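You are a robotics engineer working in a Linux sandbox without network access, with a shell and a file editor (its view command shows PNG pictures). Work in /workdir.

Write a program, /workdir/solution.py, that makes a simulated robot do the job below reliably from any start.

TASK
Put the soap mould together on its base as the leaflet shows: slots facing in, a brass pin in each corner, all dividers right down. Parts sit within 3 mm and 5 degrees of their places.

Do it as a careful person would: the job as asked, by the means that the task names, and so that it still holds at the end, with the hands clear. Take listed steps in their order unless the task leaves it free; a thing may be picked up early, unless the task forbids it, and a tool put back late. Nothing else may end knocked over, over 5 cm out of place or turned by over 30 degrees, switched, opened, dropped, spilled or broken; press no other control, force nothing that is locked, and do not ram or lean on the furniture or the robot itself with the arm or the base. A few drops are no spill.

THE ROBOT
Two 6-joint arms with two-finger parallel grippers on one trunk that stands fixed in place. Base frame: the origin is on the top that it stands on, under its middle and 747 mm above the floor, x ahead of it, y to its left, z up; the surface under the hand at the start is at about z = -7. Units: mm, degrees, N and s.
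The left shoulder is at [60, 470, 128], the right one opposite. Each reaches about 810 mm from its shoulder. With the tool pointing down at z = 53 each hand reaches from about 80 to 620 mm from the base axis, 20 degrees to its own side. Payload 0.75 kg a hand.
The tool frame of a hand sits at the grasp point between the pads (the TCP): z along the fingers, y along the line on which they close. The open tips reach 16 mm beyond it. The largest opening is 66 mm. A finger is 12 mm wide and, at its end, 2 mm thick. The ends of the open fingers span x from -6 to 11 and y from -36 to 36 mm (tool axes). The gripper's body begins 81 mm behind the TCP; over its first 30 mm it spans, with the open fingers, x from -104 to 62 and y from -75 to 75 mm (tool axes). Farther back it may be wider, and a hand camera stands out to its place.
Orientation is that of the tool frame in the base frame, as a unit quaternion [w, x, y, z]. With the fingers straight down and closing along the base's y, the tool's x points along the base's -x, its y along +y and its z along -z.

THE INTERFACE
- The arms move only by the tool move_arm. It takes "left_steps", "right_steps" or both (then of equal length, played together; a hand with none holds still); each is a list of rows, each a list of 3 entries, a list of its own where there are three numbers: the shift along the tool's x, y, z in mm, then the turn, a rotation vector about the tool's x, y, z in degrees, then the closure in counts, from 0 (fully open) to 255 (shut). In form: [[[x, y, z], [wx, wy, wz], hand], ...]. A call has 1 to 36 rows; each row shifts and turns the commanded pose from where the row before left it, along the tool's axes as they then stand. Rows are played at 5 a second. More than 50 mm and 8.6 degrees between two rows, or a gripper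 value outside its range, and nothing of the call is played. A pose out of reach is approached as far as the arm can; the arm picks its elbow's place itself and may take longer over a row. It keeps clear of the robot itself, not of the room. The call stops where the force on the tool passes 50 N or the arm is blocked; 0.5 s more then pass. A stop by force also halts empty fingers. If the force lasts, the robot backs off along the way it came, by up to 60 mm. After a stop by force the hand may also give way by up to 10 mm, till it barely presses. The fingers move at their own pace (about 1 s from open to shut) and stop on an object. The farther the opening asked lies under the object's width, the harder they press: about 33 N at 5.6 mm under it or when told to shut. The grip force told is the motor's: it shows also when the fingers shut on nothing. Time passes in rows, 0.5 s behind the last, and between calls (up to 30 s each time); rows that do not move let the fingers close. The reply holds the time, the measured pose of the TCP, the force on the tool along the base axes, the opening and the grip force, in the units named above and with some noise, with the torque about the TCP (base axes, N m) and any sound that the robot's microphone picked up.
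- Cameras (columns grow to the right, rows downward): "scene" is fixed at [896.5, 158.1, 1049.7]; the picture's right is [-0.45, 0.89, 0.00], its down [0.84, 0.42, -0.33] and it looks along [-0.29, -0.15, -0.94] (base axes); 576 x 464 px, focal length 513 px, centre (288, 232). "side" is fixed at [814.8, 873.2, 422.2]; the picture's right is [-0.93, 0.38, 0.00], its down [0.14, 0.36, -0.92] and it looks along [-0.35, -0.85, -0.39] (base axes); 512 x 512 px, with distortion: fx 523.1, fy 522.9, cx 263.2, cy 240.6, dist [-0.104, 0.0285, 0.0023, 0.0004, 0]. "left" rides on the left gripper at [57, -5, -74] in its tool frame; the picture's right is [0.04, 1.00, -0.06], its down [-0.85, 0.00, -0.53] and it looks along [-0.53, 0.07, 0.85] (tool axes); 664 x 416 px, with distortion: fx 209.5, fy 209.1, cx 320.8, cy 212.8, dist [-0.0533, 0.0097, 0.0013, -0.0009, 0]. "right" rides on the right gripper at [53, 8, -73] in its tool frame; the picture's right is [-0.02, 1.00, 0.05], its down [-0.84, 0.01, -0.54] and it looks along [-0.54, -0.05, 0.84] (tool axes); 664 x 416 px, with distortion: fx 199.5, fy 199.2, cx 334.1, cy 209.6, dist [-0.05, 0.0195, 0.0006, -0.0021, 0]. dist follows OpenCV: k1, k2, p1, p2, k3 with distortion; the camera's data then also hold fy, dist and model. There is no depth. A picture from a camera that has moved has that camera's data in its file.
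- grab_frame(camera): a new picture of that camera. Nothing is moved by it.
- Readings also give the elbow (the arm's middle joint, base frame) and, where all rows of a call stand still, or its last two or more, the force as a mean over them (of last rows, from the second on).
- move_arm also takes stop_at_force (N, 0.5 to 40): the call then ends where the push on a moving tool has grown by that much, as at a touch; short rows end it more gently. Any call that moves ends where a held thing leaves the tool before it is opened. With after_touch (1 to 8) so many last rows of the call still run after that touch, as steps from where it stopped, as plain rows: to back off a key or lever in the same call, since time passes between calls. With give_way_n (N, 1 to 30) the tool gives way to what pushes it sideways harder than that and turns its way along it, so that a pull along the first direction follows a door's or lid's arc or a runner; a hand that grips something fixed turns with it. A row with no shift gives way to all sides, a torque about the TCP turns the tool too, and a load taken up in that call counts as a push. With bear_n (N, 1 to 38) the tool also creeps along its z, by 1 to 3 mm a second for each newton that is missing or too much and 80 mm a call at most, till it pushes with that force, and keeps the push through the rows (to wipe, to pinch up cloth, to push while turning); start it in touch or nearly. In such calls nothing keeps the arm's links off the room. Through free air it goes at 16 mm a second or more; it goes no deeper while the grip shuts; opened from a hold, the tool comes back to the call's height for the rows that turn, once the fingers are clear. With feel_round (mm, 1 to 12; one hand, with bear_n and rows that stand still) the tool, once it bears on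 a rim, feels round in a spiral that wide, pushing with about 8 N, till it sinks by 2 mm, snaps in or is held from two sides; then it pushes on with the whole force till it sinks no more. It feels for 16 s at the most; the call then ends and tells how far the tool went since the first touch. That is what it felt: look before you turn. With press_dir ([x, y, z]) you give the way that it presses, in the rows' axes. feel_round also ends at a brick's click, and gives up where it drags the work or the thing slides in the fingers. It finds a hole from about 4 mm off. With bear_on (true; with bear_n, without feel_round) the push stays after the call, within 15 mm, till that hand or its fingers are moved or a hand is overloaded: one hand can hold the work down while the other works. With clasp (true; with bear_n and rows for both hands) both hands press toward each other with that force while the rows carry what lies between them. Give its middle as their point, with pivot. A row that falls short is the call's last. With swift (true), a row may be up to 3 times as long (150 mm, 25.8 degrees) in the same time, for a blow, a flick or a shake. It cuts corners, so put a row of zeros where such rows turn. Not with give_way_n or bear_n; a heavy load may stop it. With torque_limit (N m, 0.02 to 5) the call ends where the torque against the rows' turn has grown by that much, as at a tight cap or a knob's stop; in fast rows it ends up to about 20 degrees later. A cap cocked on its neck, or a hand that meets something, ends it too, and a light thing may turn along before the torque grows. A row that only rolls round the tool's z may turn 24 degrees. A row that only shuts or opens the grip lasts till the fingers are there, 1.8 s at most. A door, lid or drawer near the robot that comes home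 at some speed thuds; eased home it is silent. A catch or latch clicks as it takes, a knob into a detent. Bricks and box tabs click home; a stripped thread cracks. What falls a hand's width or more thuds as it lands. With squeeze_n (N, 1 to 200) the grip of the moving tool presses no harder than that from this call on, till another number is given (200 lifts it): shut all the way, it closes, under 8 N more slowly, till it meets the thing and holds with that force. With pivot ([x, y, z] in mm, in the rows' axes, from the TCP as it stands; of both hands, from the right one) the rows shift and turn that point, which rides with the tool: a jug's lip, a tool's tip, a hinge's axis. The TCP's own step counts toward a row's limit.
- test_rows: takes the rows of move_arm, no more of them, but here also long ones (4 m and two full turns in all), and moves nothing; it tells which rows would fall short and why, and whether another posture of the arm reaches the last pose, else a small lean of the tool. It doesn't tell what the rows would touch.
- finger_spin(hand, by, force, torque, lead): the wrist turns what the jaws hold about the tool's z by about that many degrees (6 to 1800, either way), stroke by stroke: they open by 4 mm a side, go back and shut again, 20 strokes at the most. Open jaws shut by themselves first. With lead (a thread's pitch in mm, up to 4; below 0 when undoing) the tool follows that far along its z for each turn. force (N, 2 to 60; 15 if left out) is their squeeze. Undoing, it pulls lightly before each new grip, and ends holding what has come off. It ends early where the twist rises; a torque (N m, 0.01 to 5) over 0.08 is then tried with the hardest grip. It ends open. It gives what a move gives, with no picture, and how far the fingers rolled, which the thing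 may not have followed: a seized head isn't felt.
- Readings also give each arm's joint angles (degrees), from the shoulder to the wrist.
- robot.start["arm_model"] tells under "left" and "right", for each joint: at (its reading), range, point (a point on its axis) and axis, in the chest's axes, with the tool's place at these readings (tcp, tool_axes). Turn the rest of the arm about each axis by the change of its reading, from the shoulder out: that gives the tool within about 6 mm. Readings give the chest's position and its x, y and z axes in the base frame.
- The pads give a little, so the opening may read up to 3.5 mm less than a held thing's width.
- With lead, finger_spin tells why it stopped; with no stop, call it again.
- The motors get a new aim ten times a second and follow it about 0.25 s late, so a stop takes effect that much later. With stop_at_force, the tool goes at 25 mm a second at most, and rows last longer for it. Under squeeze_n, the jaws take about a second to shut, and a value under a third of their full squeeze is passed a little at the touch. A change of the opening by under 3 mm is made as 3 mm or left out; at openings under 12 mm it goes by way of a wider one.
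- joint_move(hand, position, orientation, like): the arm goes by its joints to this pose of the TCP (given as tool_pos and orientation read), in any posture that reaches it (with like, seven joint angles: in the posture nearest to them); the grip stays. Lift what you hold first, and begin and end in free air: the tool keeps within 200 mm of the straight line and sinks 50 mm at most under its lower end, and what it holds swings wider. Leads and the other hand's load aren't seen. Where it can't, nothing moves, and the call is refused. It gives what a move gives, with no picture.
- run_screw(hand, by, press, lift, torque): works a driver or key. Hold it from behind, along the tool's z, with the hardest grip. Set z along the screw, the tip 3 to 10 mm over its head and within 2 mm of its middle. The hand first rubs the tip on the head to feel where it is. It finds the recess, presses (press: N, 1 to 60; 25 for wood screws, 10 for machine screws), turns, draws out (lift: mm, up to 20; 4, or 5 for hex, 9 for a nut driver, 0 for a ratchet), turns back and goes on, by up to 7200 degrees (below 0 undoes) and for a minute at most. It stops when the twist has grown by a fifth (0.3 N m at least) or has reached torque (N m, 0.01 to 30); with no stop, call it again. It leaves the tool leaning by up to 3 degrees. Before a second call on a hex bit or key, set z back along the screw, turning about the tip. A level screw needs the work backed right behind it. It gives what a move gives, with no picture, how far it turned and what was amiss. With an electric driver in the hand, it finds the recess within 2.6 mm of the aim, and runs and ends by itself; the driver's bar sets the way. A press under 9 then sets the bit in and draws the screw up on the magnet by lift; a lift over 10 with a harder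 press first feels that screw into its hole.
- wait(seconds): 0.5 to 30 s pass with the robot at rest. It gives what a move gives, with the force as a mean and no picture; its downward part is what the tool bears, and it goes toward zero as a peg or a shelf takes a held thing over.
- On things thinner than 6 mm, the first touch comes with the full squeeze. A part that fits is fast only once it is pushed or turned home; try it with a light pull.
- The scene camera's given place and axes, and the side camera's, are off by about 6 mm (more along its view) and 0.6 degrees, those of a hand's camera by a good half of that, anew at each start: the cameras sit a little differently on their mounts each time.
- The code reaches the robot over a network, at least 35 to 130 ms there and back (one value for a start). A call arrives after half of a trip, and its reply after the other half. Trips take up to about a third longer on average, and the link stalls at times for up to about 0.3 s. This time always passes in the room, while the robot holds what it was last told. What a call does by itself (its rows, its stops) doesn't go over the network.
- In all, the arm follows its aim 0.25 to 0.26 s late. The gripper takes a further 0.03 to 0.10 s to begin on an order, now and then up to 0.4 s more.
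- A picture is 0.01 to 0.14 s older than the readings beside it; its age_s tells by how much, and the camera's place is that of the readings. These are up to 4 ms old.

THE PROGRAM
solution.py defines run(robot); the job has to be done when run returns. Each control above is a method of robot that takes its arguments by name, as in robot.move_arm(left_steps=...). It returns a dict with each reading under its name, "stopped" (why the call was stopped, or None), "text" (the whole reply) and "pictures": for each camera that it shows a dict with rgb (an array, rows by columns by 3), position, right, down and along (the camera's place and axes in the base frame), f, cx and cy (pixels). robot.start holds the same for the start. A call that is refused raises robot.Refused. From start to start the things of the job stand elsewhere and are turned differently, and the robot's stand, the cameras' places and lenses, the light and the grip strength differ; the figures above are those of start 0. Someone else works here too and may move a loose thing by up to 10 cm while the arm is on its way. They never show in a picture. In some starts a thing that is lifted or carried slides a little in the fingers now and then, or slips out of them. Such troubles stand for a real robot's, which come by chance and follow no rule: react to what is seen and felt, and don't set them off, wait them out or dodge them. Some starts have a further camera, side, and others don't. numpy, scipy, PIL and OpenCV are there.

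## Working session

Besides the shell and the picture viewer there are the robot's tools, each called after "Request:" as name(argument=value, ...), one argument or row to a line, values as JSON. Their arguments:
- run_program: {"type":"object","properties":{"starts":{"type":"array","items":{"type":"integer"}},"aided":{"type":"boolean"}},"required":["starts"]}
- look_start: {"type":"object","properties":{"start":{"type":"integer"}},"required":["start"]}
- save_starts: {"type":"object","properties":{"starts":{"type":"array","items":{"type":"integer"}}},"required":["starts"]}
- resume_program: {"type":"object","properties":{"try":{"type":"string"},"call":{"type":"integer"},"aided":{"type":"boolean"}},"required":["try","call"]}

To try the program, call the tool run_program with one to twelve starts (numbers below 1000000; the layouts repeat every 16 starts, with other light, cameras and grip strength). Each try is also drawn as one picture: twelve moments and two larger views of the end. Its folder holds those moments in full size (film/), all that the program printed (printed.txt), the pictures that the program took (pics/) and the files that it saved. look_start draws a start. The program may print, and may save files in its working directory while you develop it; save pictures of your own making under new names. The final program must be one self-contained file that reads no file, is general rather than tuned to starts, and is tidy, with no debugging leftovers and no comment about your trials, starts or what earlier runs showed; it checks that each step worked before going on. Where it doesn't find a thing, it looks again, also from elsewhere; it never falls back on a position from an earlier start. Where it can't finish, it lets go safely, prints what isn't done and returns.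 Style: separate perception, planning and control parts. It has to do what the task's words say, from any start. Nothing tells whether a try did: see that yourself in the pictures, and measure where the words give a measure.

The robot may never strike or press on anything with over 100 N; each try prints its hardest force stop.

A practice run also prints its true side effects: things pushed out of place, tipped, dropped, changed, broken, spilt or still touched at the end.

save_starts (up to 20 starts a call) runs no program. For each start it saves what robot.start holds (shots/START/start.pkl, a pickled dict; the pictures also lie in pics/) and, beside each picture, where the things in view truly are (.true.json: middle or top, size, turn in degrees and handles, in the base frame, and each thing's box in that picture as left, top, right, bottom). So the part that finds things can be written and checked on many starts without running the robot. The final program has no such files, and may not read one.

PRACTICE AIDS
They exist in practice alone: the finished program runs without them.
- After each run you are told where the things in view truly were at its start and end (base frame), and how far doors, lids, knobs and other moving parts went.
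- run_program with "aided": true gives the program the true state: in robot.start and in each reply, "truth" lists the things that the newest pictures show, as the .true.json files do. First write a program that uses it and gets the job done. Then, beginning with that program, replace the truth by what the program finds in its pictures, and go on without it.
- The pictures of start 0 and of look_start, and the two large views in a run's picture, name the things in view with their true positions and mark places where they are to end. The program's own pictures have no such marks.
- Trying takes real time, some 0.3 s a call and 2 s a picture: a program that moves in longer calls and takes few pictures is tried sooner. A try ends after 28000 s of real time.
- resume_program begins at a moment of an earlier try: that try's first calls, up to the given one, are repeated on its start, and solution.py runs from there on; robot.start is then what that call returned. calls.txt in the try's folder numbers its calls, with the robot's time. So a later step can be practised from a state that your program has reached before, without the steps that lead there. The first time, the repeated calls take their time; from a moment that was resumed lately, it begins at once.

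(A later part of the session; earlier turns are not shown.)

Request:
run_program(
  starts=[18,19,22,24,25,26,27,29,31,36],
)

```text
start 18: the program ran to its end; ended at 373 s after 134 calls; force stops 0; side effects: none; picture: runs/020_start18/film.png
truly, at the start (base frame, mm): soap mould base middle [494.0, -83.0, 21.0], turned -103.0 degrees; long mould wall middle [441.0, -486.0, 37.0], turned -12.0 degrees; short mould wall middle [474.0, -335.0, 37.0], turned -12.0 degrees; long mould wall middle [452.0, -436.0, 37.0], turned -12.0 degrees; short mould wall middle [485.0, -285.0, 37.0], turned -12.0 degrees; long divider middle [463.0, -386.0, 34.0], turned -12.0 degrees; cross divider middle [432.0, 252.0, 44.0], turned -105.0 degrees; brass corner pin middle [566.0, 112.0, 16.0], turned 134.0 degrees; cross divider middle [466.0, 254.0, 44.0], turned -102.0 degrees; brass corner pin middle [625.0, 172.0, 50.0], turned 75.0 degrees; cross divider middle [525.0, 226.0, 44.0], turned -105.0 degrees; brass corner pin middle [618.0, 235.0, 19.0], turned -13.0 degrees; cross divider middle [578.0, 215.0, 44.0], turned -112.0 degrees; brass corner pin middle [626.0, 301.0, 16.0], turned 160.0 degrees; soap mould leaflet middle [182.0, 5.0, 132.0], turned 71.0 degrees; mould wall board middle [463.0, -386.0, 13.0], turned 78.0 degrees
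truly, at the end (base frame, mm): soap mould base middle [494.0, -83.0, 21.0], turned -103.0 degrees; long mould wall middle [441.0, -486.0, 37.0], turned -12.0 degrees; short mould wall middle [474.0, -335.0, 37.0], turned -12.0 degrees; long mould wall middle [452.0, -436.0, 37.0], turned -12.0 degrees; short mould wall middle [485.0, -285.0, 37.0], turned -12.0 degrees; long divider middle [463.0, -386.0, 34.0], turned -12.0 degrees; cross divider middle [432.0, 252.0, 44.0], turned -105.0 degrees; brass corner pin middle [566.0, 112.0, 16.0], turned 134.0 degrees; cross divider middle [466.0, 254.0, 44.0], turned -102.0 degrees; brass corner pin middle [625.0, 172.0, 50.0], turned 75.0 degrees; cross divider middle [525.0, 226.0, 44.0], turned -105.0 degrees; brass corner pin middle [618.0, 235.0, 19.0], turned -13.0 degrees; cross divider middle [578.0, 215.0, 44.0], turned -112.0 degrees; brass corner pin middle [626.0, 301.0, 16.0], turned 160.0 degrees; mould wall board middle [463.0, -386.0, 13.0], turned 78.0 degrees
Giving up: the base, the boards and the leaflet cannot be made out.
Not done: the whole mould

start 19: the program ran to its end; ended at 116 s after 43 calls; force stops 0; side effects: none; picture: runs/020_start19/film.png
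truly, at the start (base frame, mm): soap mould base middle [499.0, 31.0, 10.0], turned 158.0 degrees; long mould wall middle [496.0, -335.0, 24.0], turned -5.0 degrees; short mould wall middle [507.0, -200.0, 24.0], turned -5.0 degrees; long mould wall middle [500.0, -290.0, 24.0], turned -5.0 degrees; short mould wall middle [511.0, -154.0, 24.0], turned -5.0 degrees; long divider middle [504.0, -245.0, 22.0], turned -5.0 degrees; cross divider middle [331.0, 296.0, 31.0], turned 120.0 degrees; brass corner pin middle [581.0, 270.0, -3.0], turned 52.0 degrees; cross divider middle [370.0, 313.0, 31.0], turned 100.0 degrees; brass corner pin middle [513.0, 316.0, 36.0], turned 82.0 degrees; cross divider middle [411.0, 320.0, 31.0], turned -80.0 degrees; brass corner pin middle [505.0, 362.0, 36.0], turned 100.0 degrees; cross divider middle [441.0, 319.0, 31.0], turned -78.0 degrees; brass corner pin middle [496.0, 407.0, 36.0], turned 46.0 degrees; soap mould leaflet middle [178.0, -103.0, 124.0], turned 94.0 degrees; divider board middle [421.0, 322.0, 10.0], turned 100.0 degrees
truly, at the end (base frame, mm): soap mould base middle [499.0, 31.0, 10.0], turned 158.0 degrees; long mould wall middle [496.0, -335.0, 24.0], turned -5.0 degrees; short mould wall middle [507.0, -200.0, 24.0], turned -5.0 degrees; long mould wall middle [500.0, -290.0, 24.0], turned -5.0 degrees; short mould wall middle [511.0, -154.0, 24.0], turned -5.0 degrees; long divider middle [504.0, -245.0, 22.0], turned -5.0 degrees; cross divider middle [331.0, 296.0, 31.0], turned 120.0 degrees; brass corner pin middle [581.0, 270.0, -3.0], turned 52.0 degrees; cross divider middle [370.0, 313.0, 31.0], turned 100.0 degrees; brass corner pin middle [513.0, 316.0, 36.0], turned 82.0 degrees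; cross divider middle [411.0, 320.0, 31.0], turned -80.0 degrees; brass corner pin middle [505.0, 362.0, 36.0], turned 100.0 degrees; cross divider middle [441.0, 319.0, 31.0], turned -78.0 degrees; brass corner pin middle [496.0, 407.0, 36.0], turned 46.0 degrees; divider board middle [421.0, 322.0, 10.0], turned 100.0 degrees
CRASH sfit = self.solve(found)
  File "solution.py", line 868, in solve
    camera_of = np.array([(self.arms + self.fixed_views).index(getattr(view, 'arm', view)) for view in views])
                          ~~~~~~~~~~~~~~~~~~~~~~~~~~~~~~~~~~~~^^^^^^^^^^^^^^^^^^^^^^^^^^^^
ValueError: None is not in list

start 22: the program ran to its end; ended at 110 s after 43 calls; force stops 0; side effects: none; picture: runs/020_start22/film.png
truly, at the start (base frame, mm): soap mould base middle [507.0, -58.0, 13.0], turned 60.0 degrees; long mould wall middle [434.0, -461.0, 28.0], turned -13.0 degrees; short mould wall middle [467.0, -319.0, 28.0], turned 168.0 degrees; long mould wall middle [445.0, -414.0, 28.0], turned -13.0 degrees; short mould wall middle [478.0, -272.0, 28.0], turned -13.0 degrees; long divider middle [456.0, -366.0, 26.0], turned -13.0 degrees; cross divider middle [418.0, 258.0, 35.0], turned -102.0 degrees; brass corner pin middle [646.0, 104.0, 0.0], turned 126.0 degrees; cross divider middle [476.0, 246.0, 35.0], turned -100.0 degrees; brass corner pin middle [620.0, 194.0, 41.0], turned 79.0 degrees; cross divider middle [503.0, 244.0, 35.0], turned -101.0 degrees; brass corner pin middle [630.0, 243.0, 41.0], turned 79.0 degrees; cross divider middle [566.0, 229.0, 35.0], turned -101.0 degrees; brass corner pin middle [624.0, 351.0, 0.0], turned -82.0 degrees; soap mould leaflet middle [159.0, -53.0, 126.0],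 turned 81.0 degrees; divider board middle [531.0, 235.0, 13.0], turned 79.0 degrees
truly, at the end (base frame, mm): soap mould base middle [507.0, -58.0, 13.0], turned 60.0 degrees; long mould wall middle [434.0, -461.0, 28.0], turned -13.0 degrees; short mould wall middle [467.0, -319.0, 28.0], turned 168.0 degrees; long mould wall middle [445.0, -414.0, 28.0], turned -13.0 degrees; short mould wall middle [478.0, -272.0, 28.0], turned -13.0 degrees; long divider middle [456.0, -366.0, 26.0], turned -13.0 degrees; cross divider middle [418.0, 258.0, 35.0], turned -102.0 degrees; brass corner pin middle [646.0, 104.0, 0.0], turned 126.0 degrees; cross divider middle [476.0, 246.0, 35.0], turned -100.0 degrees; brass corner pin middle [620.0, 194.0, 41.0], turned 79.0 degrees; cross divider middle [503.0, 244.0, 35.0], turned -101.0 degrees; brass corner pin middle [630.0, 243.0, 41.0], turned 79.0 degrees; cross divider middle [566.0, 229.0, 35.0], turned -101.0 degrees; brass corner pin middle [624.0, 351.0, 0.0], turned -82.0 degrees; mould wall board middle [456.0, -366.0, 6.0], turned 77.0 degrees
CRASH sfit = self.solve(found)
  File "solution.py", line 868, in solve
    camera_of = np.array([(self.arms + self.fixed_views).index(getattr(view, 'arm', view)) for view in views])
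                          ~~~~~~~~~~~~~~~~~~~~~~~~~~~~~~~~~~~~^^^^^^^^^^^^^^^^^^^^^^^^^^^^
ValueError: None is not in list

start 24: the program ran to its end; ended at 134 s after 47 calls; force stops 0; side effects: none; picture: runs/020_start24/film.png
truly, at the start (base frame, mm): soap mould base middle [508.0, 128.0, 16.0], turned 156.0 degrees; long mould wall middle [484.0, -270.0, 30.0], turned -8.0 degrees; short mould wall middle [504.0, -135.0, 30.0], turned -8.0 degrees; long mould wall middle [491.0, -225.0, 30.0], turned -8.0 degrees; short mould wall middle [510.0, -90.0, 30.0], turned -8.0 degrees; long divider middle [497.0, -180.0, 28.0], turned -8.0 degrees; cross divider middle [310.0, 411.0, 37.0], turned -62.0 degrees; brass corner pin middle [558.0, 333.0, 3.0], turned 145.0 degrees; cross divider middle [366.0, 415.0, 37.0], turned -80.0 degrees; brass corner pin middle [494.0, 416.0, 42.0], turned 99.0 degrees; cross divider middle [394.0, 424.0, 37.0], turned -81.0 degrees; brass corner pin middle [489.0, 462.0, 42.0], turned 99.0 degrees; cross divider middle [430.0, 441.0, 37.0], turned -88.0 degrees; brass corner pin middle [483.0, 509.0, 42.0], turned 99.0 degrees; soap mould leaflet middle [173.0, 63.0, 130.0], turned 94.0 degrees; divider board middle [403.0, 425.0, 16.0], turned 99.0 degrees
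truly, at the end (base frame, mm): soap mould base middle [508.0, 128.0, 16.0], turned 156.0 degrees; long mould wall middle [484.0, -270.0, 30.0], turned -8.0 degrees; short mould wall middle [504.0, -135.0, 30.0], turned -8.0 degrees; long mould wall middle [491.0, -225.0, 30.0], turned -8.0 degrees; short mould wall middle [510.0, -90.0, 30.0], turned -8.0 degrees; long divider middle [497.0, -180.0, 28.0], turned -8.0 degrees; cross divider middle [310.0, 411.0, 37.0], turned -62.0 degrees; brass corner pin middle [558.0, 333.0, 3.0], turned 145.0 degrees; cross divider middle [366.0, 415.0, 37.0], turned -80.0 degrees; brass corner pin middle [494.0, 416.0, 42.0], turned 99.0 degrees; cross divider middle [394.0, 424.0, 37.0], turned -81.0 degrees; brass corner pin middle [489.0, 462.0, 42.0], turned 99.0 degrees; cross divider middle [430.0, 441.0, 37.0], turned -88.0 degrees; brass corner pin middle [483.0, 509.0, 42.0], turned 99.0 degrees; divider board middle [403.0, 425.0, 16.0], turned 99.0 degrees
CRASH sfit = self.solve(found)
  File "solution.py", line 868, in solve
    camera_of = np.array([(self.arms + self.fixed_views).index(getattr(view, 'arm', view)) for view in views])
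                          ~~~~~~~~~~~~~~~~~~~~~~~~~~~~~~~~~~~~^^^^^^^^^^^^^^^^^^^^^^^^^^^^
ValueError: None is not in list

start 25: the program ran to its end; ended at 136 s after 44 calls; force stops 0; side effects: none; picture: runs/020_start25/film.png
truly, at the start (base frame, mm): soap mould base middle [448.0, 0.0, 15.0], turned 87.0 degrees; long mould wall middle [435.0, -391.0, 29.0], turned -7.0 degrees; short mould wall middle [442.0, -253.0, 29.0], turned -6.0 degrees; long mould wall middle [432.0, -344.0, 29.0], turned -6.0 degrees; short mould wall middle [447.0, -207.0, 29.0], turned -6.0 degrees; long divider middle [437.0, -304.0, 27.0], turned -13.0 degrees; cross divider middle [417.0, 338.0, 35.0], turned -102.0 degrees; brass corner pin middle [677.0, 233.0, 1.0], turned 139.0 degrees; cross divider middle [453.0, 326.0, 35.0], turned -114.0 degrees; brass corner pin middle [601.0, 244.0, 41.0], turned 35.0 degrees; cross divider middle [509.0, 293.0, 35.0], turned 75.0 degrees; brass corner pin middle [586.0, 280.0, 13.0], turned 157.0 degrees; cross divider middle [551.0, 282.0, 35.0], turned 75.0 degrees; brass corner pin middle [624.0, 337.0, 41.0], turned 75.0 degrees; soap mould leaflet middle [187.0, -29.0, 128.0], turned 86.0 degrees; mould wall board middle [437.0, -298.0, 8.0], turned 84.0 degrees
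truly, at the end (base frame, mm): soap mould base middle [448.0, 0.0, 15.0], turned 87.0 degrees; long mould wall middle [435.0, -391.0, 29.0], turned -7.0 degrees; short mould wall middle [442.0, -253.0, 29.0], turned -6.0 degrees; long mould wall middle [432.0, -344.0, 29.0], turned -6.0 degrees; short mould wall middle [447.0, -207.0, 29.0], turned -6.0 degrees; long divider middle [437.0, -304.0, 27.0], turned -13.0 degrees; cross divider middle [417.0, 338.0, 35.0], turned -102.0 degrees; brass corner pin middle [677.0, 233.0, 1.0], turned 139.0 degrees; cross divider middle [453.0, 326.0, 35.0], turned -114.0 degrees; brass corner pin middle [601.0, 244.0, 41.0], turned 35.0 degrees; cross divider middle [509.0, 293.0, 35.0], turned 75.0 degrees; brass corner pin middle [586.0, 280.0, 13.0], turned 157.0 degrees; cross divider middle [551.0, 282.0, 35.0], turned 75.0 degrees; brass corner pin middle [624.0, 337.0, 41.0], turned 75.0 degrees; mould wall board middle [437.0, -298.0, 8.0], turned 84.0 degrees
CRASH sfit = self.solve(found)
  File "solution.py", line 868, in solve
    camera_of = np.array([(self.arms + self.fixed_views).index(getattr(view, 'arm', view)) for view in views])
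                          ~~~~~~~~~~~~~~~~~~~~~~~~~~~~~~~~~~~~^^^^^^^^^^^^^^^^^^^^^^^^^^^^
ValueError: None is not in list

start 26: the program ran to its end; ended at 356 s after 125 calls; force stops 0; side effects: none; picture: runs/020_start26/film.png
truly, at the start (base frame, mm): soap mould base middle [500.0, -178.0, 17.0], turned -111.0 degrees; long mould wall middle [361.0, -539.0, 31.0], turned -16.0 degrees; short mould wall middle [398.0, -407.0, 31.0], turned -16.0 degrees; long mould wall middle [373.0, -495.0, 31.0], turned -16.0 degrees; short mould wall middle [410.0, -363.0, 31.0], turned -16.0 degrees; long divider middle [385.0, -451.0, 29.0], turned -16.0 degrees; cross divider middle [408.0, 113.0, 38.0], turned -87.0 degrees; brass corner pin middle [614.0, 39.0, 43.0], turned 91.0 degrees; cross divider middle [453.0, 120.0, 38.0], turned -84.0 degrees; brass corner pin middle [613.0, 86.0, 43.0], turned 91.0 degrees; cross divider middle [497.0, 117.0, 38.0], turned -93.0 degrees; brass corner pin middle [611.0, 134.0, 43.0], turned 91.0 degrees; cross divider middle [553.0, 107.0, 38.0], turned 91.0 degrees; brass corner pin middle [566.0, 139.0, 37.0], turned -18.0 degrees; soap mould leaflet middle [180.0, -60.0, 131.0], turned 75.0 degrees; mould wall board middle [385.0, -451.0, 10.0], turned 74.0 degrees
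truly, at the end (base frame, mm): soap mould base middle [500.0, -178.0, 17.0], turned -111.0 degrees; long mould wall middle [361.0, -539.0, 31.0], turned -16.0 degrees; short mould wall middle [398.0, -407.0, 31.0], turned -16.0 degrees; long mould wall middle [373.0, -495.0, 31.0], turned -16.0 degrees; short mould wall middle [410.0, -363.0, 31.0], turned -16.0 degrees; long divider middle [385.0, -451.0, 29.0], turned -16.0 degrees; cross divider middle [408.0, 113.0, 38.0], turned -87.0 degrees; brass corner pin middle [614.0, 39.0, 43.0], turned 91.0 degrees; cross divider middle [453.0, 120.0, 38.0], turned -84.0 degrees; brass corner pin middle [613.0, 86.0, 43.0], turned 91.0 degrees; cross divider middle [497.0, 117.0, 38.0], turned -93.0 degrees; brass corner pin middle [611.0, 134.0, 43.0], turned 91.0 degrees; cross divider middle [553.0, 107.0, 38.0], turned 91.0 degrees; brass corner pin middle [566.0, 139.0, 37.0], turned -18.0 degrees; mould wall board middle [385.0, -451.0, 10.0], turned 74.0 degrees
Giving up: the base, the boards and the leaflet cannot be made out.
Not done: the whole mould

start 27: the program ran to its end; ended at 121 s after 43 calls; force stops 0; side effects: none; picture: runs/020_start27/film.png
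truly, at the start (base frame, mm): soap mould base middle [495.0, -72.0, 18.0], turned 0.0 degrees; long mould wall middle [506.0, -453.0, 32.0], turned 6.0 degrees; short mould wall middle [491.0, -317.0, 32.0], turned 6.0 degrees; long mould wall middle [501.0, -408.0, 32.0], turned 6.0 degrees; short mould wall middle [487.0, -271.0, 32.0], turned 6.0 degrees; long divider middle [489.0, -376.0, 30.0], turned 6.0 degrees; cross divider middle [442.0, 220.0, 38.0], turned -97.0 degrees; brass corner pin middle [634.0, 98.0, 11.0], turned -48.0 degrees; cross divider middle [485.0, 215.0, 38.0], turned -97.0 degrees; brass corner pin middle [624.0, 176.0, 44.0], turned 83.0 degrees; cross divider middle [527.0, 210.0, 38.0], turned -97.0 degrees; brass corner pin middle [630.0, 221.0, 44.0], turned 158.0 degrees; cross divider middle [550.0, 219.0, 38.0], turned 81.0 degrees; brass corner pin middle [611.0, 282.0, 31.0], turned -107.0 degrees; soap mould leaflet middle [193.0, -84.0, 131.0], turned 79.0 degrees; divider board middle [537.0, 209.0, 18.0], turned 83.0 degrees
truly, at the end (base frame, mm): soap mould base middle [495.0, -72.0, 18.0], turned 0.0 degrees; long mould wall middle [506.0, -453.0, 32.0], turned 6.0 degrees; short mould wall middle [491.0, -317.0, 32.0], turned 6.0 degrees; long mould wall middle [501.0, -408.0, 32.0], turned 6.0 degrees; short mould wall middle [487.0, -271.0, 32.0], turned 6.0 degrees; long divider middle [489.0, -376.0, 30.0], turned 6.0 degrees; cross divider middle [442.0, 220.0, 38.0], turned -97.0 degrees; brass corner pin middle [634.0, 98.0, 11.0], turned -48.0 degrees; cross divider middle [485.0, 215.0, 38.0], turned -97.0 degrees; brass corner pin middle [624.0, 176.0, 44.0], turned 83.0 degrees; cross divider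 middle [527.0, 210.0, 38.0], turned -97.0 degrees; brass corner pin middle [630.0, 221.0, 44.0], turned 158.0 degrees; cross divider middle [550.0, 219.0, 38.0], turned 81.0 degrees; brass corner pin middle [611.0, 282.0, 31.0], turned -107.0 degrees; mould wall board middle [496.0, -362.0, 11.0], turned 96.0 degrees
CRASH sfit = self.solve(found)
  File "solution.py", line 868, in solve
    camera_of = np.array([(self.arms + self.fixed_views).index(getattr(view, 'arm', view)) for view in views])
                          ~~~~~~~~~~~~~~~~~~~~~~~~~~~~~~~~~~~~^^^^^^^^^^^^^^^^^^^^^^^^^^^^
ValueError: None is not in list

start 29: the program ran to its end; ended at 361 s after 126 calls; force stops 0; side effects: none; picture: runs/020_start29/film.png
truly, at the start (base frame, mm): soap mould base middle [511.0, -71.0, 16.0], turned -23.0 degrees; long mould wall middle [446.0, -449.0, 31.0], turned -8.0 degrees; short mould wall middle [466.0, -302.0, 31.0], turned -8.0 degrees; long mould wall middle [452.0, -400.0, 31.0], turned -8.0 degrees; short mould wall middle [472.0, -253.0, 31.0], turned -7.0 degrees; long divider middle [459.0, -351.0, 29.0], turned -8.0 degrees; cross divider middle [439.0, 230.0, 38.0], turned -84.0 degrees; brass corner pin middle [548.0, 114.0, 8.0], turned -119.0 degrees; cross divider middle [479.0, 227.0, 38.0], turned -91.0 degrees; brass corner pin middle [649.0, 190.0, 44.0], turned 102.0 degrees; cross divider middle [511.0, 227.0, 38.0], turned -89.0 degrees; brass corner pin middle [635.0, 249.0, 44.0], turned 129.0 degrees; cross divider middle [572.0, 225.0, 38.0], turned 111.0 degrees; brass corner pin middle [634.0, 302.0, 44.0], turned 89.0 degrees; soap mould leaflet middle [178.0, 20.0, 128.0], turned 78.0 degrees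; mould wall board middle [459.0, -351.0, 9.0], turned 82.0 degrees
truly, at the end (base frame, mm): soap mould base middle [511.0, -71.0, 16.0], turned -23.0 degrees; long mould wall middle [446.0, -449.0, 31.0], turned -8.0 degrees; short mould wall middle [466.0, -302.0, 31.0], turned -8.0 degrees; long mould wall middle [452.0, -400.0, 31.0], turned -8.0 degrees; short mould wall middle [472.0, -253.0, 31.0], turned -7.0 degrees; long divider middle [459.0, -351.0, 29.0], turned -8.0 degrees; cross divider middle [439.0, 230.0, 38.0], turned -84.0 degrees; brass corner pin middle [548.0, 114.0, 8.0], turned -119.0 degrees; cross divider middle [479.0, 227.0, 38.0], turned -91.0 degrees; brass corner pin middle [649.0, 190.0, 44.0], turned 102.0 degrees; cross divider middle [511.0, 227.0, 38.0], turned -89.0 degrees; brass corner pin middle [635.0, 249.0, 44.0], turned 129.0 degrees; cross divider middle [572.0, 225.0, 38.0], turned 111.0 degrees; brass corner pin middle [634.0, 302.0, 44.0], turned 89.0 degrees; mould wall board middle [459.0, -351.0, 9.0], turned 82.0 degrees
CRASH sfit = self.solve(found)
  File "solution.py", line 868, in solve
    camera_of = np.array([(self.arms + self.fixed_views).index(getattr(view, 'arm', view)) for view in views])
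                          ~~~~~~~~~~~~~~~~~~~~~~~~~~~~~~~~~~~~^^^^^^^^^^^^^^^^^^^^^^^^^^^^
ValueError: None is not in list

start 31: the program ran to its end; ended at 379 s after 128 calls; force stops 0; side effects: none; picture: runs/020_start31/film.png
truly, at the start (base frame, mm): soap mould base middle [492.0, 89.0, 11.0], turned -179.0 degrees; long mould wall middle [510.0, -344.0, 26.0], turned -1.0 degrees; short mould wall middle [514.0, -195.0, 26.0], turned -1.0 degrees; long mould wall middle [512.0, -295.0, 26.0], turned -1.0 degrees; short mould wall middle [515.0, -146.0, 26.0], turned -1.0 degrees; long divider middle [513.0, -245.0, 24.0], turned -1.0 degrees; cross divider middle [314.0, 366.0, 33.0], turned -95.0 degrees; brass corner pin middle [565.0, 324.0, -3.0], turned 177.0 degrees; cross divider middle [360.0, 360.0, 33.0], turned -95.0 degrees; brass corner pin middle [523.0, 355.0, 39.0], turned 92.0 degrees; cross divider middle [414.0, 377.0, 33.0], turned -88.0 degrees; brass corner pin middle [521.0, 408.0, 39.0], turned 92.0 degrees; cross divider middle [458.0, 359.0, 33.0], turned -113.0 degrees; brass corner pin middle [520.0, 458.0, 39.0], turned 92.0 degrees; soap mould leaflet middle [175.0, 36.0, 123.0], turned 91.0 degrees; divider board middle [424.0, 377.0, 11.0], turned 92.0 degrees
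truly, at the end (base frame, mm): soap mould base middle [492.0, 89.0, 11.0], turned -179.0 degrees; long mould wall middle [510.0, -344.0, 26.0], turned -1.0 degrees; short mould wall middle [514.0, -195.0, 26.0], turned -1.0 degrees; long mould wall middle [512.0, -295.0, 26.0], turned -1.0 degrees; short mould wall middle [515.0, -146.0, 26.0], turned -1.0 degrees; long divider middle [513.0, -245.0, 24.0], turned -1.0 degrees; cross divider middle [314.0, 366.0, 33.0], turned -95.0 degrees; brass corner pin middle [565.0, 324.0, -3.0], turned 177.0 degrees; cross divider middle [360.0, 360.0, 33.0], turned -95.0 degrees; brass corner pin middle [523.0, 355.0, 39.0], turned 92.0 degrees; cross divider middle [414.0, 377.0, 33.0], turned -88.0 degrees; brass corner pin middle [521.0, 408.0, 39.0], turned 92.0 degrees; cross divider middle [458.0, 359.0, 33.0], turned -113.0 degrees; brass corner pin middle [520.0, 458.0, 39.0], turned 92.0 degrees; divider board middle [424.0, 377.0, 11.0], turned 92.0 degrees
Giving up: the base, the boards and the leaflet cannot be made out.
Not done: the whole mould

start 36: the program ran to its end; ended at 141 s after 45 calls; force stops 0; side effects: none; picture: runs/020_start36/film.png
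truly, at the start (base frame, mm): soap mould base middle [459.0, -43.0, 12.0], turned 109.0 degrees; long mould wall middle [441.0, -492.0, 27.0], turned -12.0 degrees; short mould wall middle [482.0, -348.0, 27.0], turned -12.0 degrees; long mould wall middle [452.0, -444.0, 27.0], turned -12.0 degrees; short mould wall middle [483.0, -298.0, 27.0], turned -12.0 degrees; long divider middle [453.0, -388.0, 25.0], turned -5.0 degrees; cross divider middle [372.0, 269.0, 34.0], turned -90.0 degrees; brass corner pin middle [666.0, 125.0, -3.0], turned 99.0 degrees; cross divider middle [448.0, 238.0, 34.0], turned 81.0 degrees; brass corner pin middle [589.0, 223.0, 40.0], turned 39.0 degrees; cross divider middle [480.0, 256.0, 34.0], turned -93.0 degrees; brass corner pin middle [589.0, 277.0, 40.0], turned 87.0 degrees; cross divider middle [533.0, 249.0, 34.0], turned -86.0 degrees; brass corner pin middle [545.0, 341.0, 10.0], turned -173.0 degrees; soap mould leaflet middle [164.0, -91.0, 123.0], turned 85.0 degrees; mould wall board middle [462.0, -395.0, 4.0], turned 78.0 degrees
truly, at the end (base frame, mm): soap mould base middle [459.0, -43.0, 12.0], turned 109.0 degrees; long mould wall middle [441.0, -492.0, 27.0], turned -12.0 degrees; short mould wall middle [482.0, -348.0, 27.0], turned -12.0 degrees; long mould wall middle [452.0, -444.0, 27.0], turned -12.0 degrees; short mould wall middle [483.0, -298.0, 27.0], turned -12.0 degrees; long divider middle [453.0, -388.0, 25.0], turned -5.0 degrees; cross divider middle [372.0, 269.0, 34.0], turned -90.0 degrees; brass corner pin middle [666.0, 125.0, -3.0], turned 99.0 degrees; cross divider middle [448.0, 238.0, 34.0], turned 81.0 degrees; brass corner pin middle [589.0, 223.0, 40.0], turned 39.0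 degrees; cross divider middle [480.0, 256.0, 34.0], turned -93.0 degrees; brass corner pin middle [589.0, 277.0, 40.0], turned 87.0 degrees; cross divider middle [533.0, 249.0, 34.0], turned -86.0 degrees; brass corner pin middle [545.0, 341.0, 10.0], turned -173.0 degrees; mould wall board middle [462.0, -395.0, 4.0], turned 78.0 degrees
CRASH sfit = self.solve(found)
  File "solution.py", line 868, in solve
    camera_of = np.array([(self.arms + self.fixed_views).index(getattr(view, 'arm', view)) for view in views])
                          ~~~~~~~~~~~~~~~~~~~~~~~~~~~~~~~~~~~~^^^^^^^^^^^^^^^^^^^^^^^^^^^^
ValueError: None is not in list
```

```bash
cd /workdir; wc -l src/*; grep -n "getattr(view" -r src; for s in 18 26 29 31; do echo == $s; grep -v ' \. aim' runs/020_start$s/log.txt | head -30; done
```

```text
      0 src/__pycache__
    205 src/a_geometry.py
    211 src/b_models.py
    361 src/c_vision.py
    118 src/d_calibration.py
    312 src/e_finding.py
    139 src/f_world.py
    148 src/f_world2.py
    205 src/g_planning.py
    394 src/g_planning2.py
    184 src/h_control.py
    130 src/h_control2.py
    165 src/i_skills.py
    237 src/j_job.py
   2809 total
src/d_calibration.py:88:        camera_of = np.array([(self.arms + self.fixed_views).index(getattr(view, 'arm', view)) for view in views])
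src/d_calibration.py:89:        readings = np.array([getattr(view, 'reading', np.zeros(6)) for view in views])
== 18
   0     0 SURVEY
  46   128  FOLLOW_STANDS 
  46   128    moved wall board@[470.8 -319.3 1.3] ev 0.57 0.61 0.56
  90   249  FOLLOW_STANDS 
  90   249    moved wall board@[470.9 -319.3 1.3] ev 0.58 0.62 0.56
 134   373  FOLLOW_STANDS 
 134   373    moved wall board@[471.2 -319.4 1.3] ev 0.57 0.62 0.55
 134   373  TROUBLE the base, the boards and the leaflet cannot be made out
 134   373 END cpu 21 lw- lw- sw- sw- pp- pp- pp- pp- ld- cd- cd- cd- cd-
== 26
   0     0 SURVEY
  43   120  FOLLOW_STANDS 
  43   120    moved wall board@[402.0 -398.5 0.4] ev 0.54 0.59 0.55
  84   238  FOLLOW_STANDS 
  84   238    moved wall board@[402.4 -398.5 0.4] ev 0.56 0.58 0.55
 125   356  FOLLOW_STANDS 
 125   356    moved wall board@[401.9 -398.5 0.4] ev 0.55 0.56 0.55
 125   356  TROUBLE the base, the boards and the leaflet cannot be made out
 125   356 END cpu 22 lw- lw- sw- sw- pp- pp- pp- pp- ld- cd- cd- cd- cd-
== 29
   0     0 SURVEY
  44   126  FOLLOW_STANDS 
  44   126    moved wall board@[476.3 -278.1 0.6] ev 0.63 0.61 0.57
  84   238  FOLLOW_STANDS 
  84   238    moved wall board@[476.3 -278.2 0.7] ev 0.63 0.61 0.57
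 126   361  FOLLOW_STANDS 
 126   361    moved ev 0.72 0.52 0.56
 126   361 Traceback (most recent call last):
  File "<string>", line 106, in run
  File "solution.py", line 2816, in run
    job.survey()
    ~~~~~~~~~~^^
  File "<string>", line 58, in g
  File "solution.py", line 2644, in survey
    if not self.eyes.follow_stands(scene) and Calibration(self.world, self.arms, [scene], views).run():
                                              ~~~~~~~~~~~~~~~~~~~~~~~~~~~~~~~~~~~~~~~~~~~~~~~~~~~~~~^^
  File "solution.py", line 895, in run
    misfit = self.solve(found)
  File "solution.py", line 868, in solve
    camera_of = np.array([(self.arms + self.fixed_views).index(getattr(view, 'arm', view)) for view in views])
                          ~~~~~~~~~~~~~~~~~~~~~~~~~~~~~~~~~~~~^^^^^^^^^^^^^^^^^^^^^^^^^^^^
ValueError: None is not in list

 126   361 END cpu 21 lw- lw- sw- sw- pp- pp- pp- pp- ld- cd- cd- cd- cd-
== 31
   0     0 SURVEY
  44   129  FOLLOW_STANDS 
  44   129    moved wall board@[496.6 -176.1 0.0] ev 0.77 0.65 0.62
  85   248  FOLLOW_STANDS 
  85   248    moved wall board@[495.5 -227.0 -0.0] ev 0.77 0.74 0.62
 128   379  FOLLOW_STANDS 
 128   379    moved wall board@[495.6 -227.1 0.0] ev 0.77 0.68 0.63
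 128   379  TROUBLE the base, the boards and the leaflet cannot be made out
 128   379 END cpu 17 lw- lw- sw- sw- pp- pp- pp- pp- ld- cd- cd- cd- cd-wc: src/__pycache__: Is a directory
```

```bash
cd /workdir; cat src/j_job.py
```

```text
# ======================================================================================================
# The job
# ======================================================================================================

MOST_SETBACKS = 9


class Job:
    def __init__(self, robot):
        self.world = World()
        self.arms = [Arm(robot, side) for side in ('left', 'right')]
        self.eyes = Eyes(robot, self.world, self.arms)
        self.hands = Hands(self.world, self.arms, self.eyes)
        self.transfers = {}
        self.focus = np.zeros(3)
        self.base_home, self.ready, self.inspected = None, False, False

    def unknown_terrain(self):
        """The obstacles while a part may stand anywhere."""
        loads = [arm.load for arm in self.arms]
        return Terrain(self.world.table + 75, [body for body in self.world.bodies if body not in loads])

    def overviews(self):
        """Pictures of the whole table, one after the other: from the fixed camera, then from the raised hands."""
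        yield self.eyes.scene()
        yield self.eyes.scene()
        for arm in self.arms:
            home = arm.joints
            high = raised(arm, home, self.world.table + 320)
            arm.travel([high])
            views = []
            for tool in overlooks(arm):
                arm.travel([arm.linkage.joints(tool)])
                views.append(self.eyes.of(arm))
            arm.travel([high, home])
            yield from views

    def calibration_views(self):
        views, terrain = [], self.unknown_terrain()
        for arm in self.arms:
            board = min(self.world.of_kind(WALL_BOARD, PIN_BOARD), key=lambda b: length(b.centre - arm.linkage.shoulder))
            for target, count in ((board, 4), (self.world.base, 5)):
                for tool in calibration_poses(arm, target.centre, terrain, count):
                    arm.opening = (FULL_OPENING, FULL_OPENING, 20)[len(views) % 3]
                    self.hands.go(arm, tool, terrain)
                    views.append(self.eyes.of(arm))
            self.hands.park(arm, terrain)
        return views

    def survey(self):
        """Finds the things on the table, and calibrates the arms and the cameras by them."""
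        for arm in self.arms:
            arm.travel([arm.linkage.joints(parked(arm))])
        for _ in range(3):
            self.eyes.forget()
            if not any(map(self.eyes.find_stands, self.overviews())):
                continue
            views, scene = self.calibration_views(), self.eyes.scene()
            if not self.eyes.follow_stands(scene) and Calibration(self.world, self.arms, [scene], views).run():
                self.eyes.find_leaflet(scene)
                self.eyes.find_missing([scene] + views)
                self.transfers = {kind: Transfers(kind, self.world, self.arms) for kind in SEATS}
                self.base_home, self.focus = self.world.base.pose, self.world.pin_stock
                return
        raise Trouble('the base, the boards and the leaflet cannot be made out')

    def look_around(self, target, count=3):
        arm = min(self.arms, key=lambda arm: (arm.load is not None, length(arm.linkage.shoulder - target)))
        terrain, views = self.unknown_terrain(), []
        self.hands.park(self.hands.other(arm), terrain)
        arm.opening = FULL_OPENING
        for tool in search_poses(arm, target, terrain, count):
            self.hands.go(arm, tool, terrain)
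            views.append(self.eyes.of(arm))
            self.eyes.register(views[-1])
        return views

    def withdraw(self):
        for arm in sorted(self.arms, key=lambda arm: -length(arm.tool.pose[:3, 3] - self.focus)):
            self.hands.park(arm, self.unknown_terrain())

    def take_stock(self):
        """Looks at where the work was, and then at other places for as long as a part is missing."""
        world = self.world
        self.withdraw()
        views = [self.eyes.scene()]
        if world.base in self.eyes.follow_stands(views[0]):
            self.base_home, self.ready = world.base.pose, False
        self.eyes.find_leaflet(views[0])
        for target in (self.focus, world.pin_stock, *(body.centre for body in world.stands)):
            views += self.look_around(np.r_[target[:2], world.table + 20])
            self.eyes.review(views)
            if not any(map(world.missing, SEATS)):
                break

    def inspect(self, seats):
        """Measures how the parts in these seats sit."""
        parts = [seat.occupant for seat in seats]
        views = self.look_around(np.mean([part.centre for part in parts], 0), 4)
        for part in parts:
            if not self.eyes.inspect(views, part, in_seat(part)) and part.kind == PIN:
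                part.ride_on(None)
                part.confirm(0, 1)

    def make_ready(self):
        """Draws the base to where its seats are in reach, unless a pin has to be taken out of the way first."""
        world = self.world
        mover = BaseMover(world, self.arms, self.transfers.values(), self.base_home)
        plan = early_pick(world, self.transfers[PIN], world.base.pose if mover.good_enough() else mover.target)
        if plan:
            self.pick(plan)
            return
        self.focus = world.base.centre
        for _ in range(5):
            drag = None if mover.good_enough() else mover.next_drag()
            if drag is None:
                break
            self.hands.drag_base(*drag)
        self.ready = True

    def fetch(self, kind):
        if not self.world.loose(kind):
            raise Trouble(f'no {kind} is seen')
        self.pick(next_pick(self.world, self.transfers, kind))

    def pick(self, plan):
        self.focus = plan.part.centre
        if not np.isfinite(plan.cost):
            raise Trouble(f'no {plan.part.kind} can be reached')
        plan.part.pose = plan.part.pose @ plan.turn
        self.hands.pick(plan.arm, plan.part, plan.grasp)

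    def put_away(self, arm):
        spot = free_spot(arm, self.world, self.transfers[arm.load.kind])
        if spot is None:
            raise Trouble(f'there is no room for the {arm.load.kind}')
        self.focus = spot[:3, 3]
        arm.load.moves += 1
        self.hands.put_down(arm, spot)

    def deliver(self, arm):
        """Takes the part in a hand one step further: into a seat, or to the other hand."""
        part = arm.load
        step = self.transfers[part.kind].next_move(arm, self.world.free_seats(part.kind))
        if isinstance(step, Seating):
            part.pose, self.focus = part.pose @ inverse(step.turn), step.seat.pose[:3, 3]
            self.hands.insert(arm, step.seat)
        elif isinstance(step, Handover):
            self.hands.hand_over(*step)
        else:
            self.put_away(arm)
            if part.moves > 2:
                raise Trouble(f'the {part.kind} cannot be brought to its place')

    def repair(self, seat):
        """Has a closer look at a part that seems not to sit right, and presses it home if need be."""
        seat.repairs += 1
        self.inspect([seat])
        push = seat.faulty and pushing_place(seat, self.arms)
        if push:
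            self.hands.push_down(*push)
            self.inspect([seat])

    def recover(self):
        for arm in self.arms:
            if arm.load is not None:
                self.focus = arm.load.centre
                if not arm.holds(arm.grasp.widths):
                    self.world.bodies.remove(arm.load)
                    arm.let_go()
            arm.rise(40)
        self.take_stock()

    def advance(self):
        """Does the next thing that the mould needs; tells whether there was one."""
        kind = next(filter(self.world.free_seats, SEATS), None)
        holder = next((arm for arm in self.arms if arm.load), None)
        faulty = next((seat for seat in self.world.seats if seat.faulty and seat.repairs < 2), None)
        if holder and holder.load.kind == kind:
            self.deliver(holder)
        elif holder:
            self.put_away(holder)
        elif faulty:
            self.repair(faulty)
        elif kind and not self.ready:
            self.make_ready()
        elif kind:
            self.fetch(kind)
        elif not self.inspected:
            self.inspected = True
            self.inspect(self.world.seats)
        else:
            return False
        return True

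    def assemble(self):
        """Goes on until the mould is complete, or until one part has given too much trouble."""
        unsure, setbacks = any(map(self.world.missing, SEATS)), Counter()
        for _ in range(150):
            try:
                if unsure:
                    self.recover()
                elif not self.advance():
                    return
                unsure = False
            except Trouble:
                unsure = True
                setbacks[len(self.world.mould)] += 1
                if max(setbacks.values()) > MOST_SETBACKS:
                    raise

    def wind_up(self):
        """Lays down what is still held and takes the hands clear."""
        for arm, _ in itertools.product(self.arms, range(2)):
            with suppress(Trouble):
                if arm.load is not None:
                    self.put_away(arm)
        with suppress(Trouble):
            self.withdraw()

    def undone(self):
        if not self.transfers:
            return ['the whole mould']
        return [f'a {seat.kind} ' + ('may not sit right' if seat.occupant else 'is not in its place')
                for seat in self.world.seats if seat.faulty or not seat.occupant]


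def run(robot):
    job = Job(robot)
    try:
        job.survey()
        job.assemble()
    except Trouble as trouble:
        print(f'Giving up: {trouble}.')
    job.wind_up()
    print('Not done: ' + '; '.join(job.undone()) if job.undone() else 'The mould is assembled.')
```

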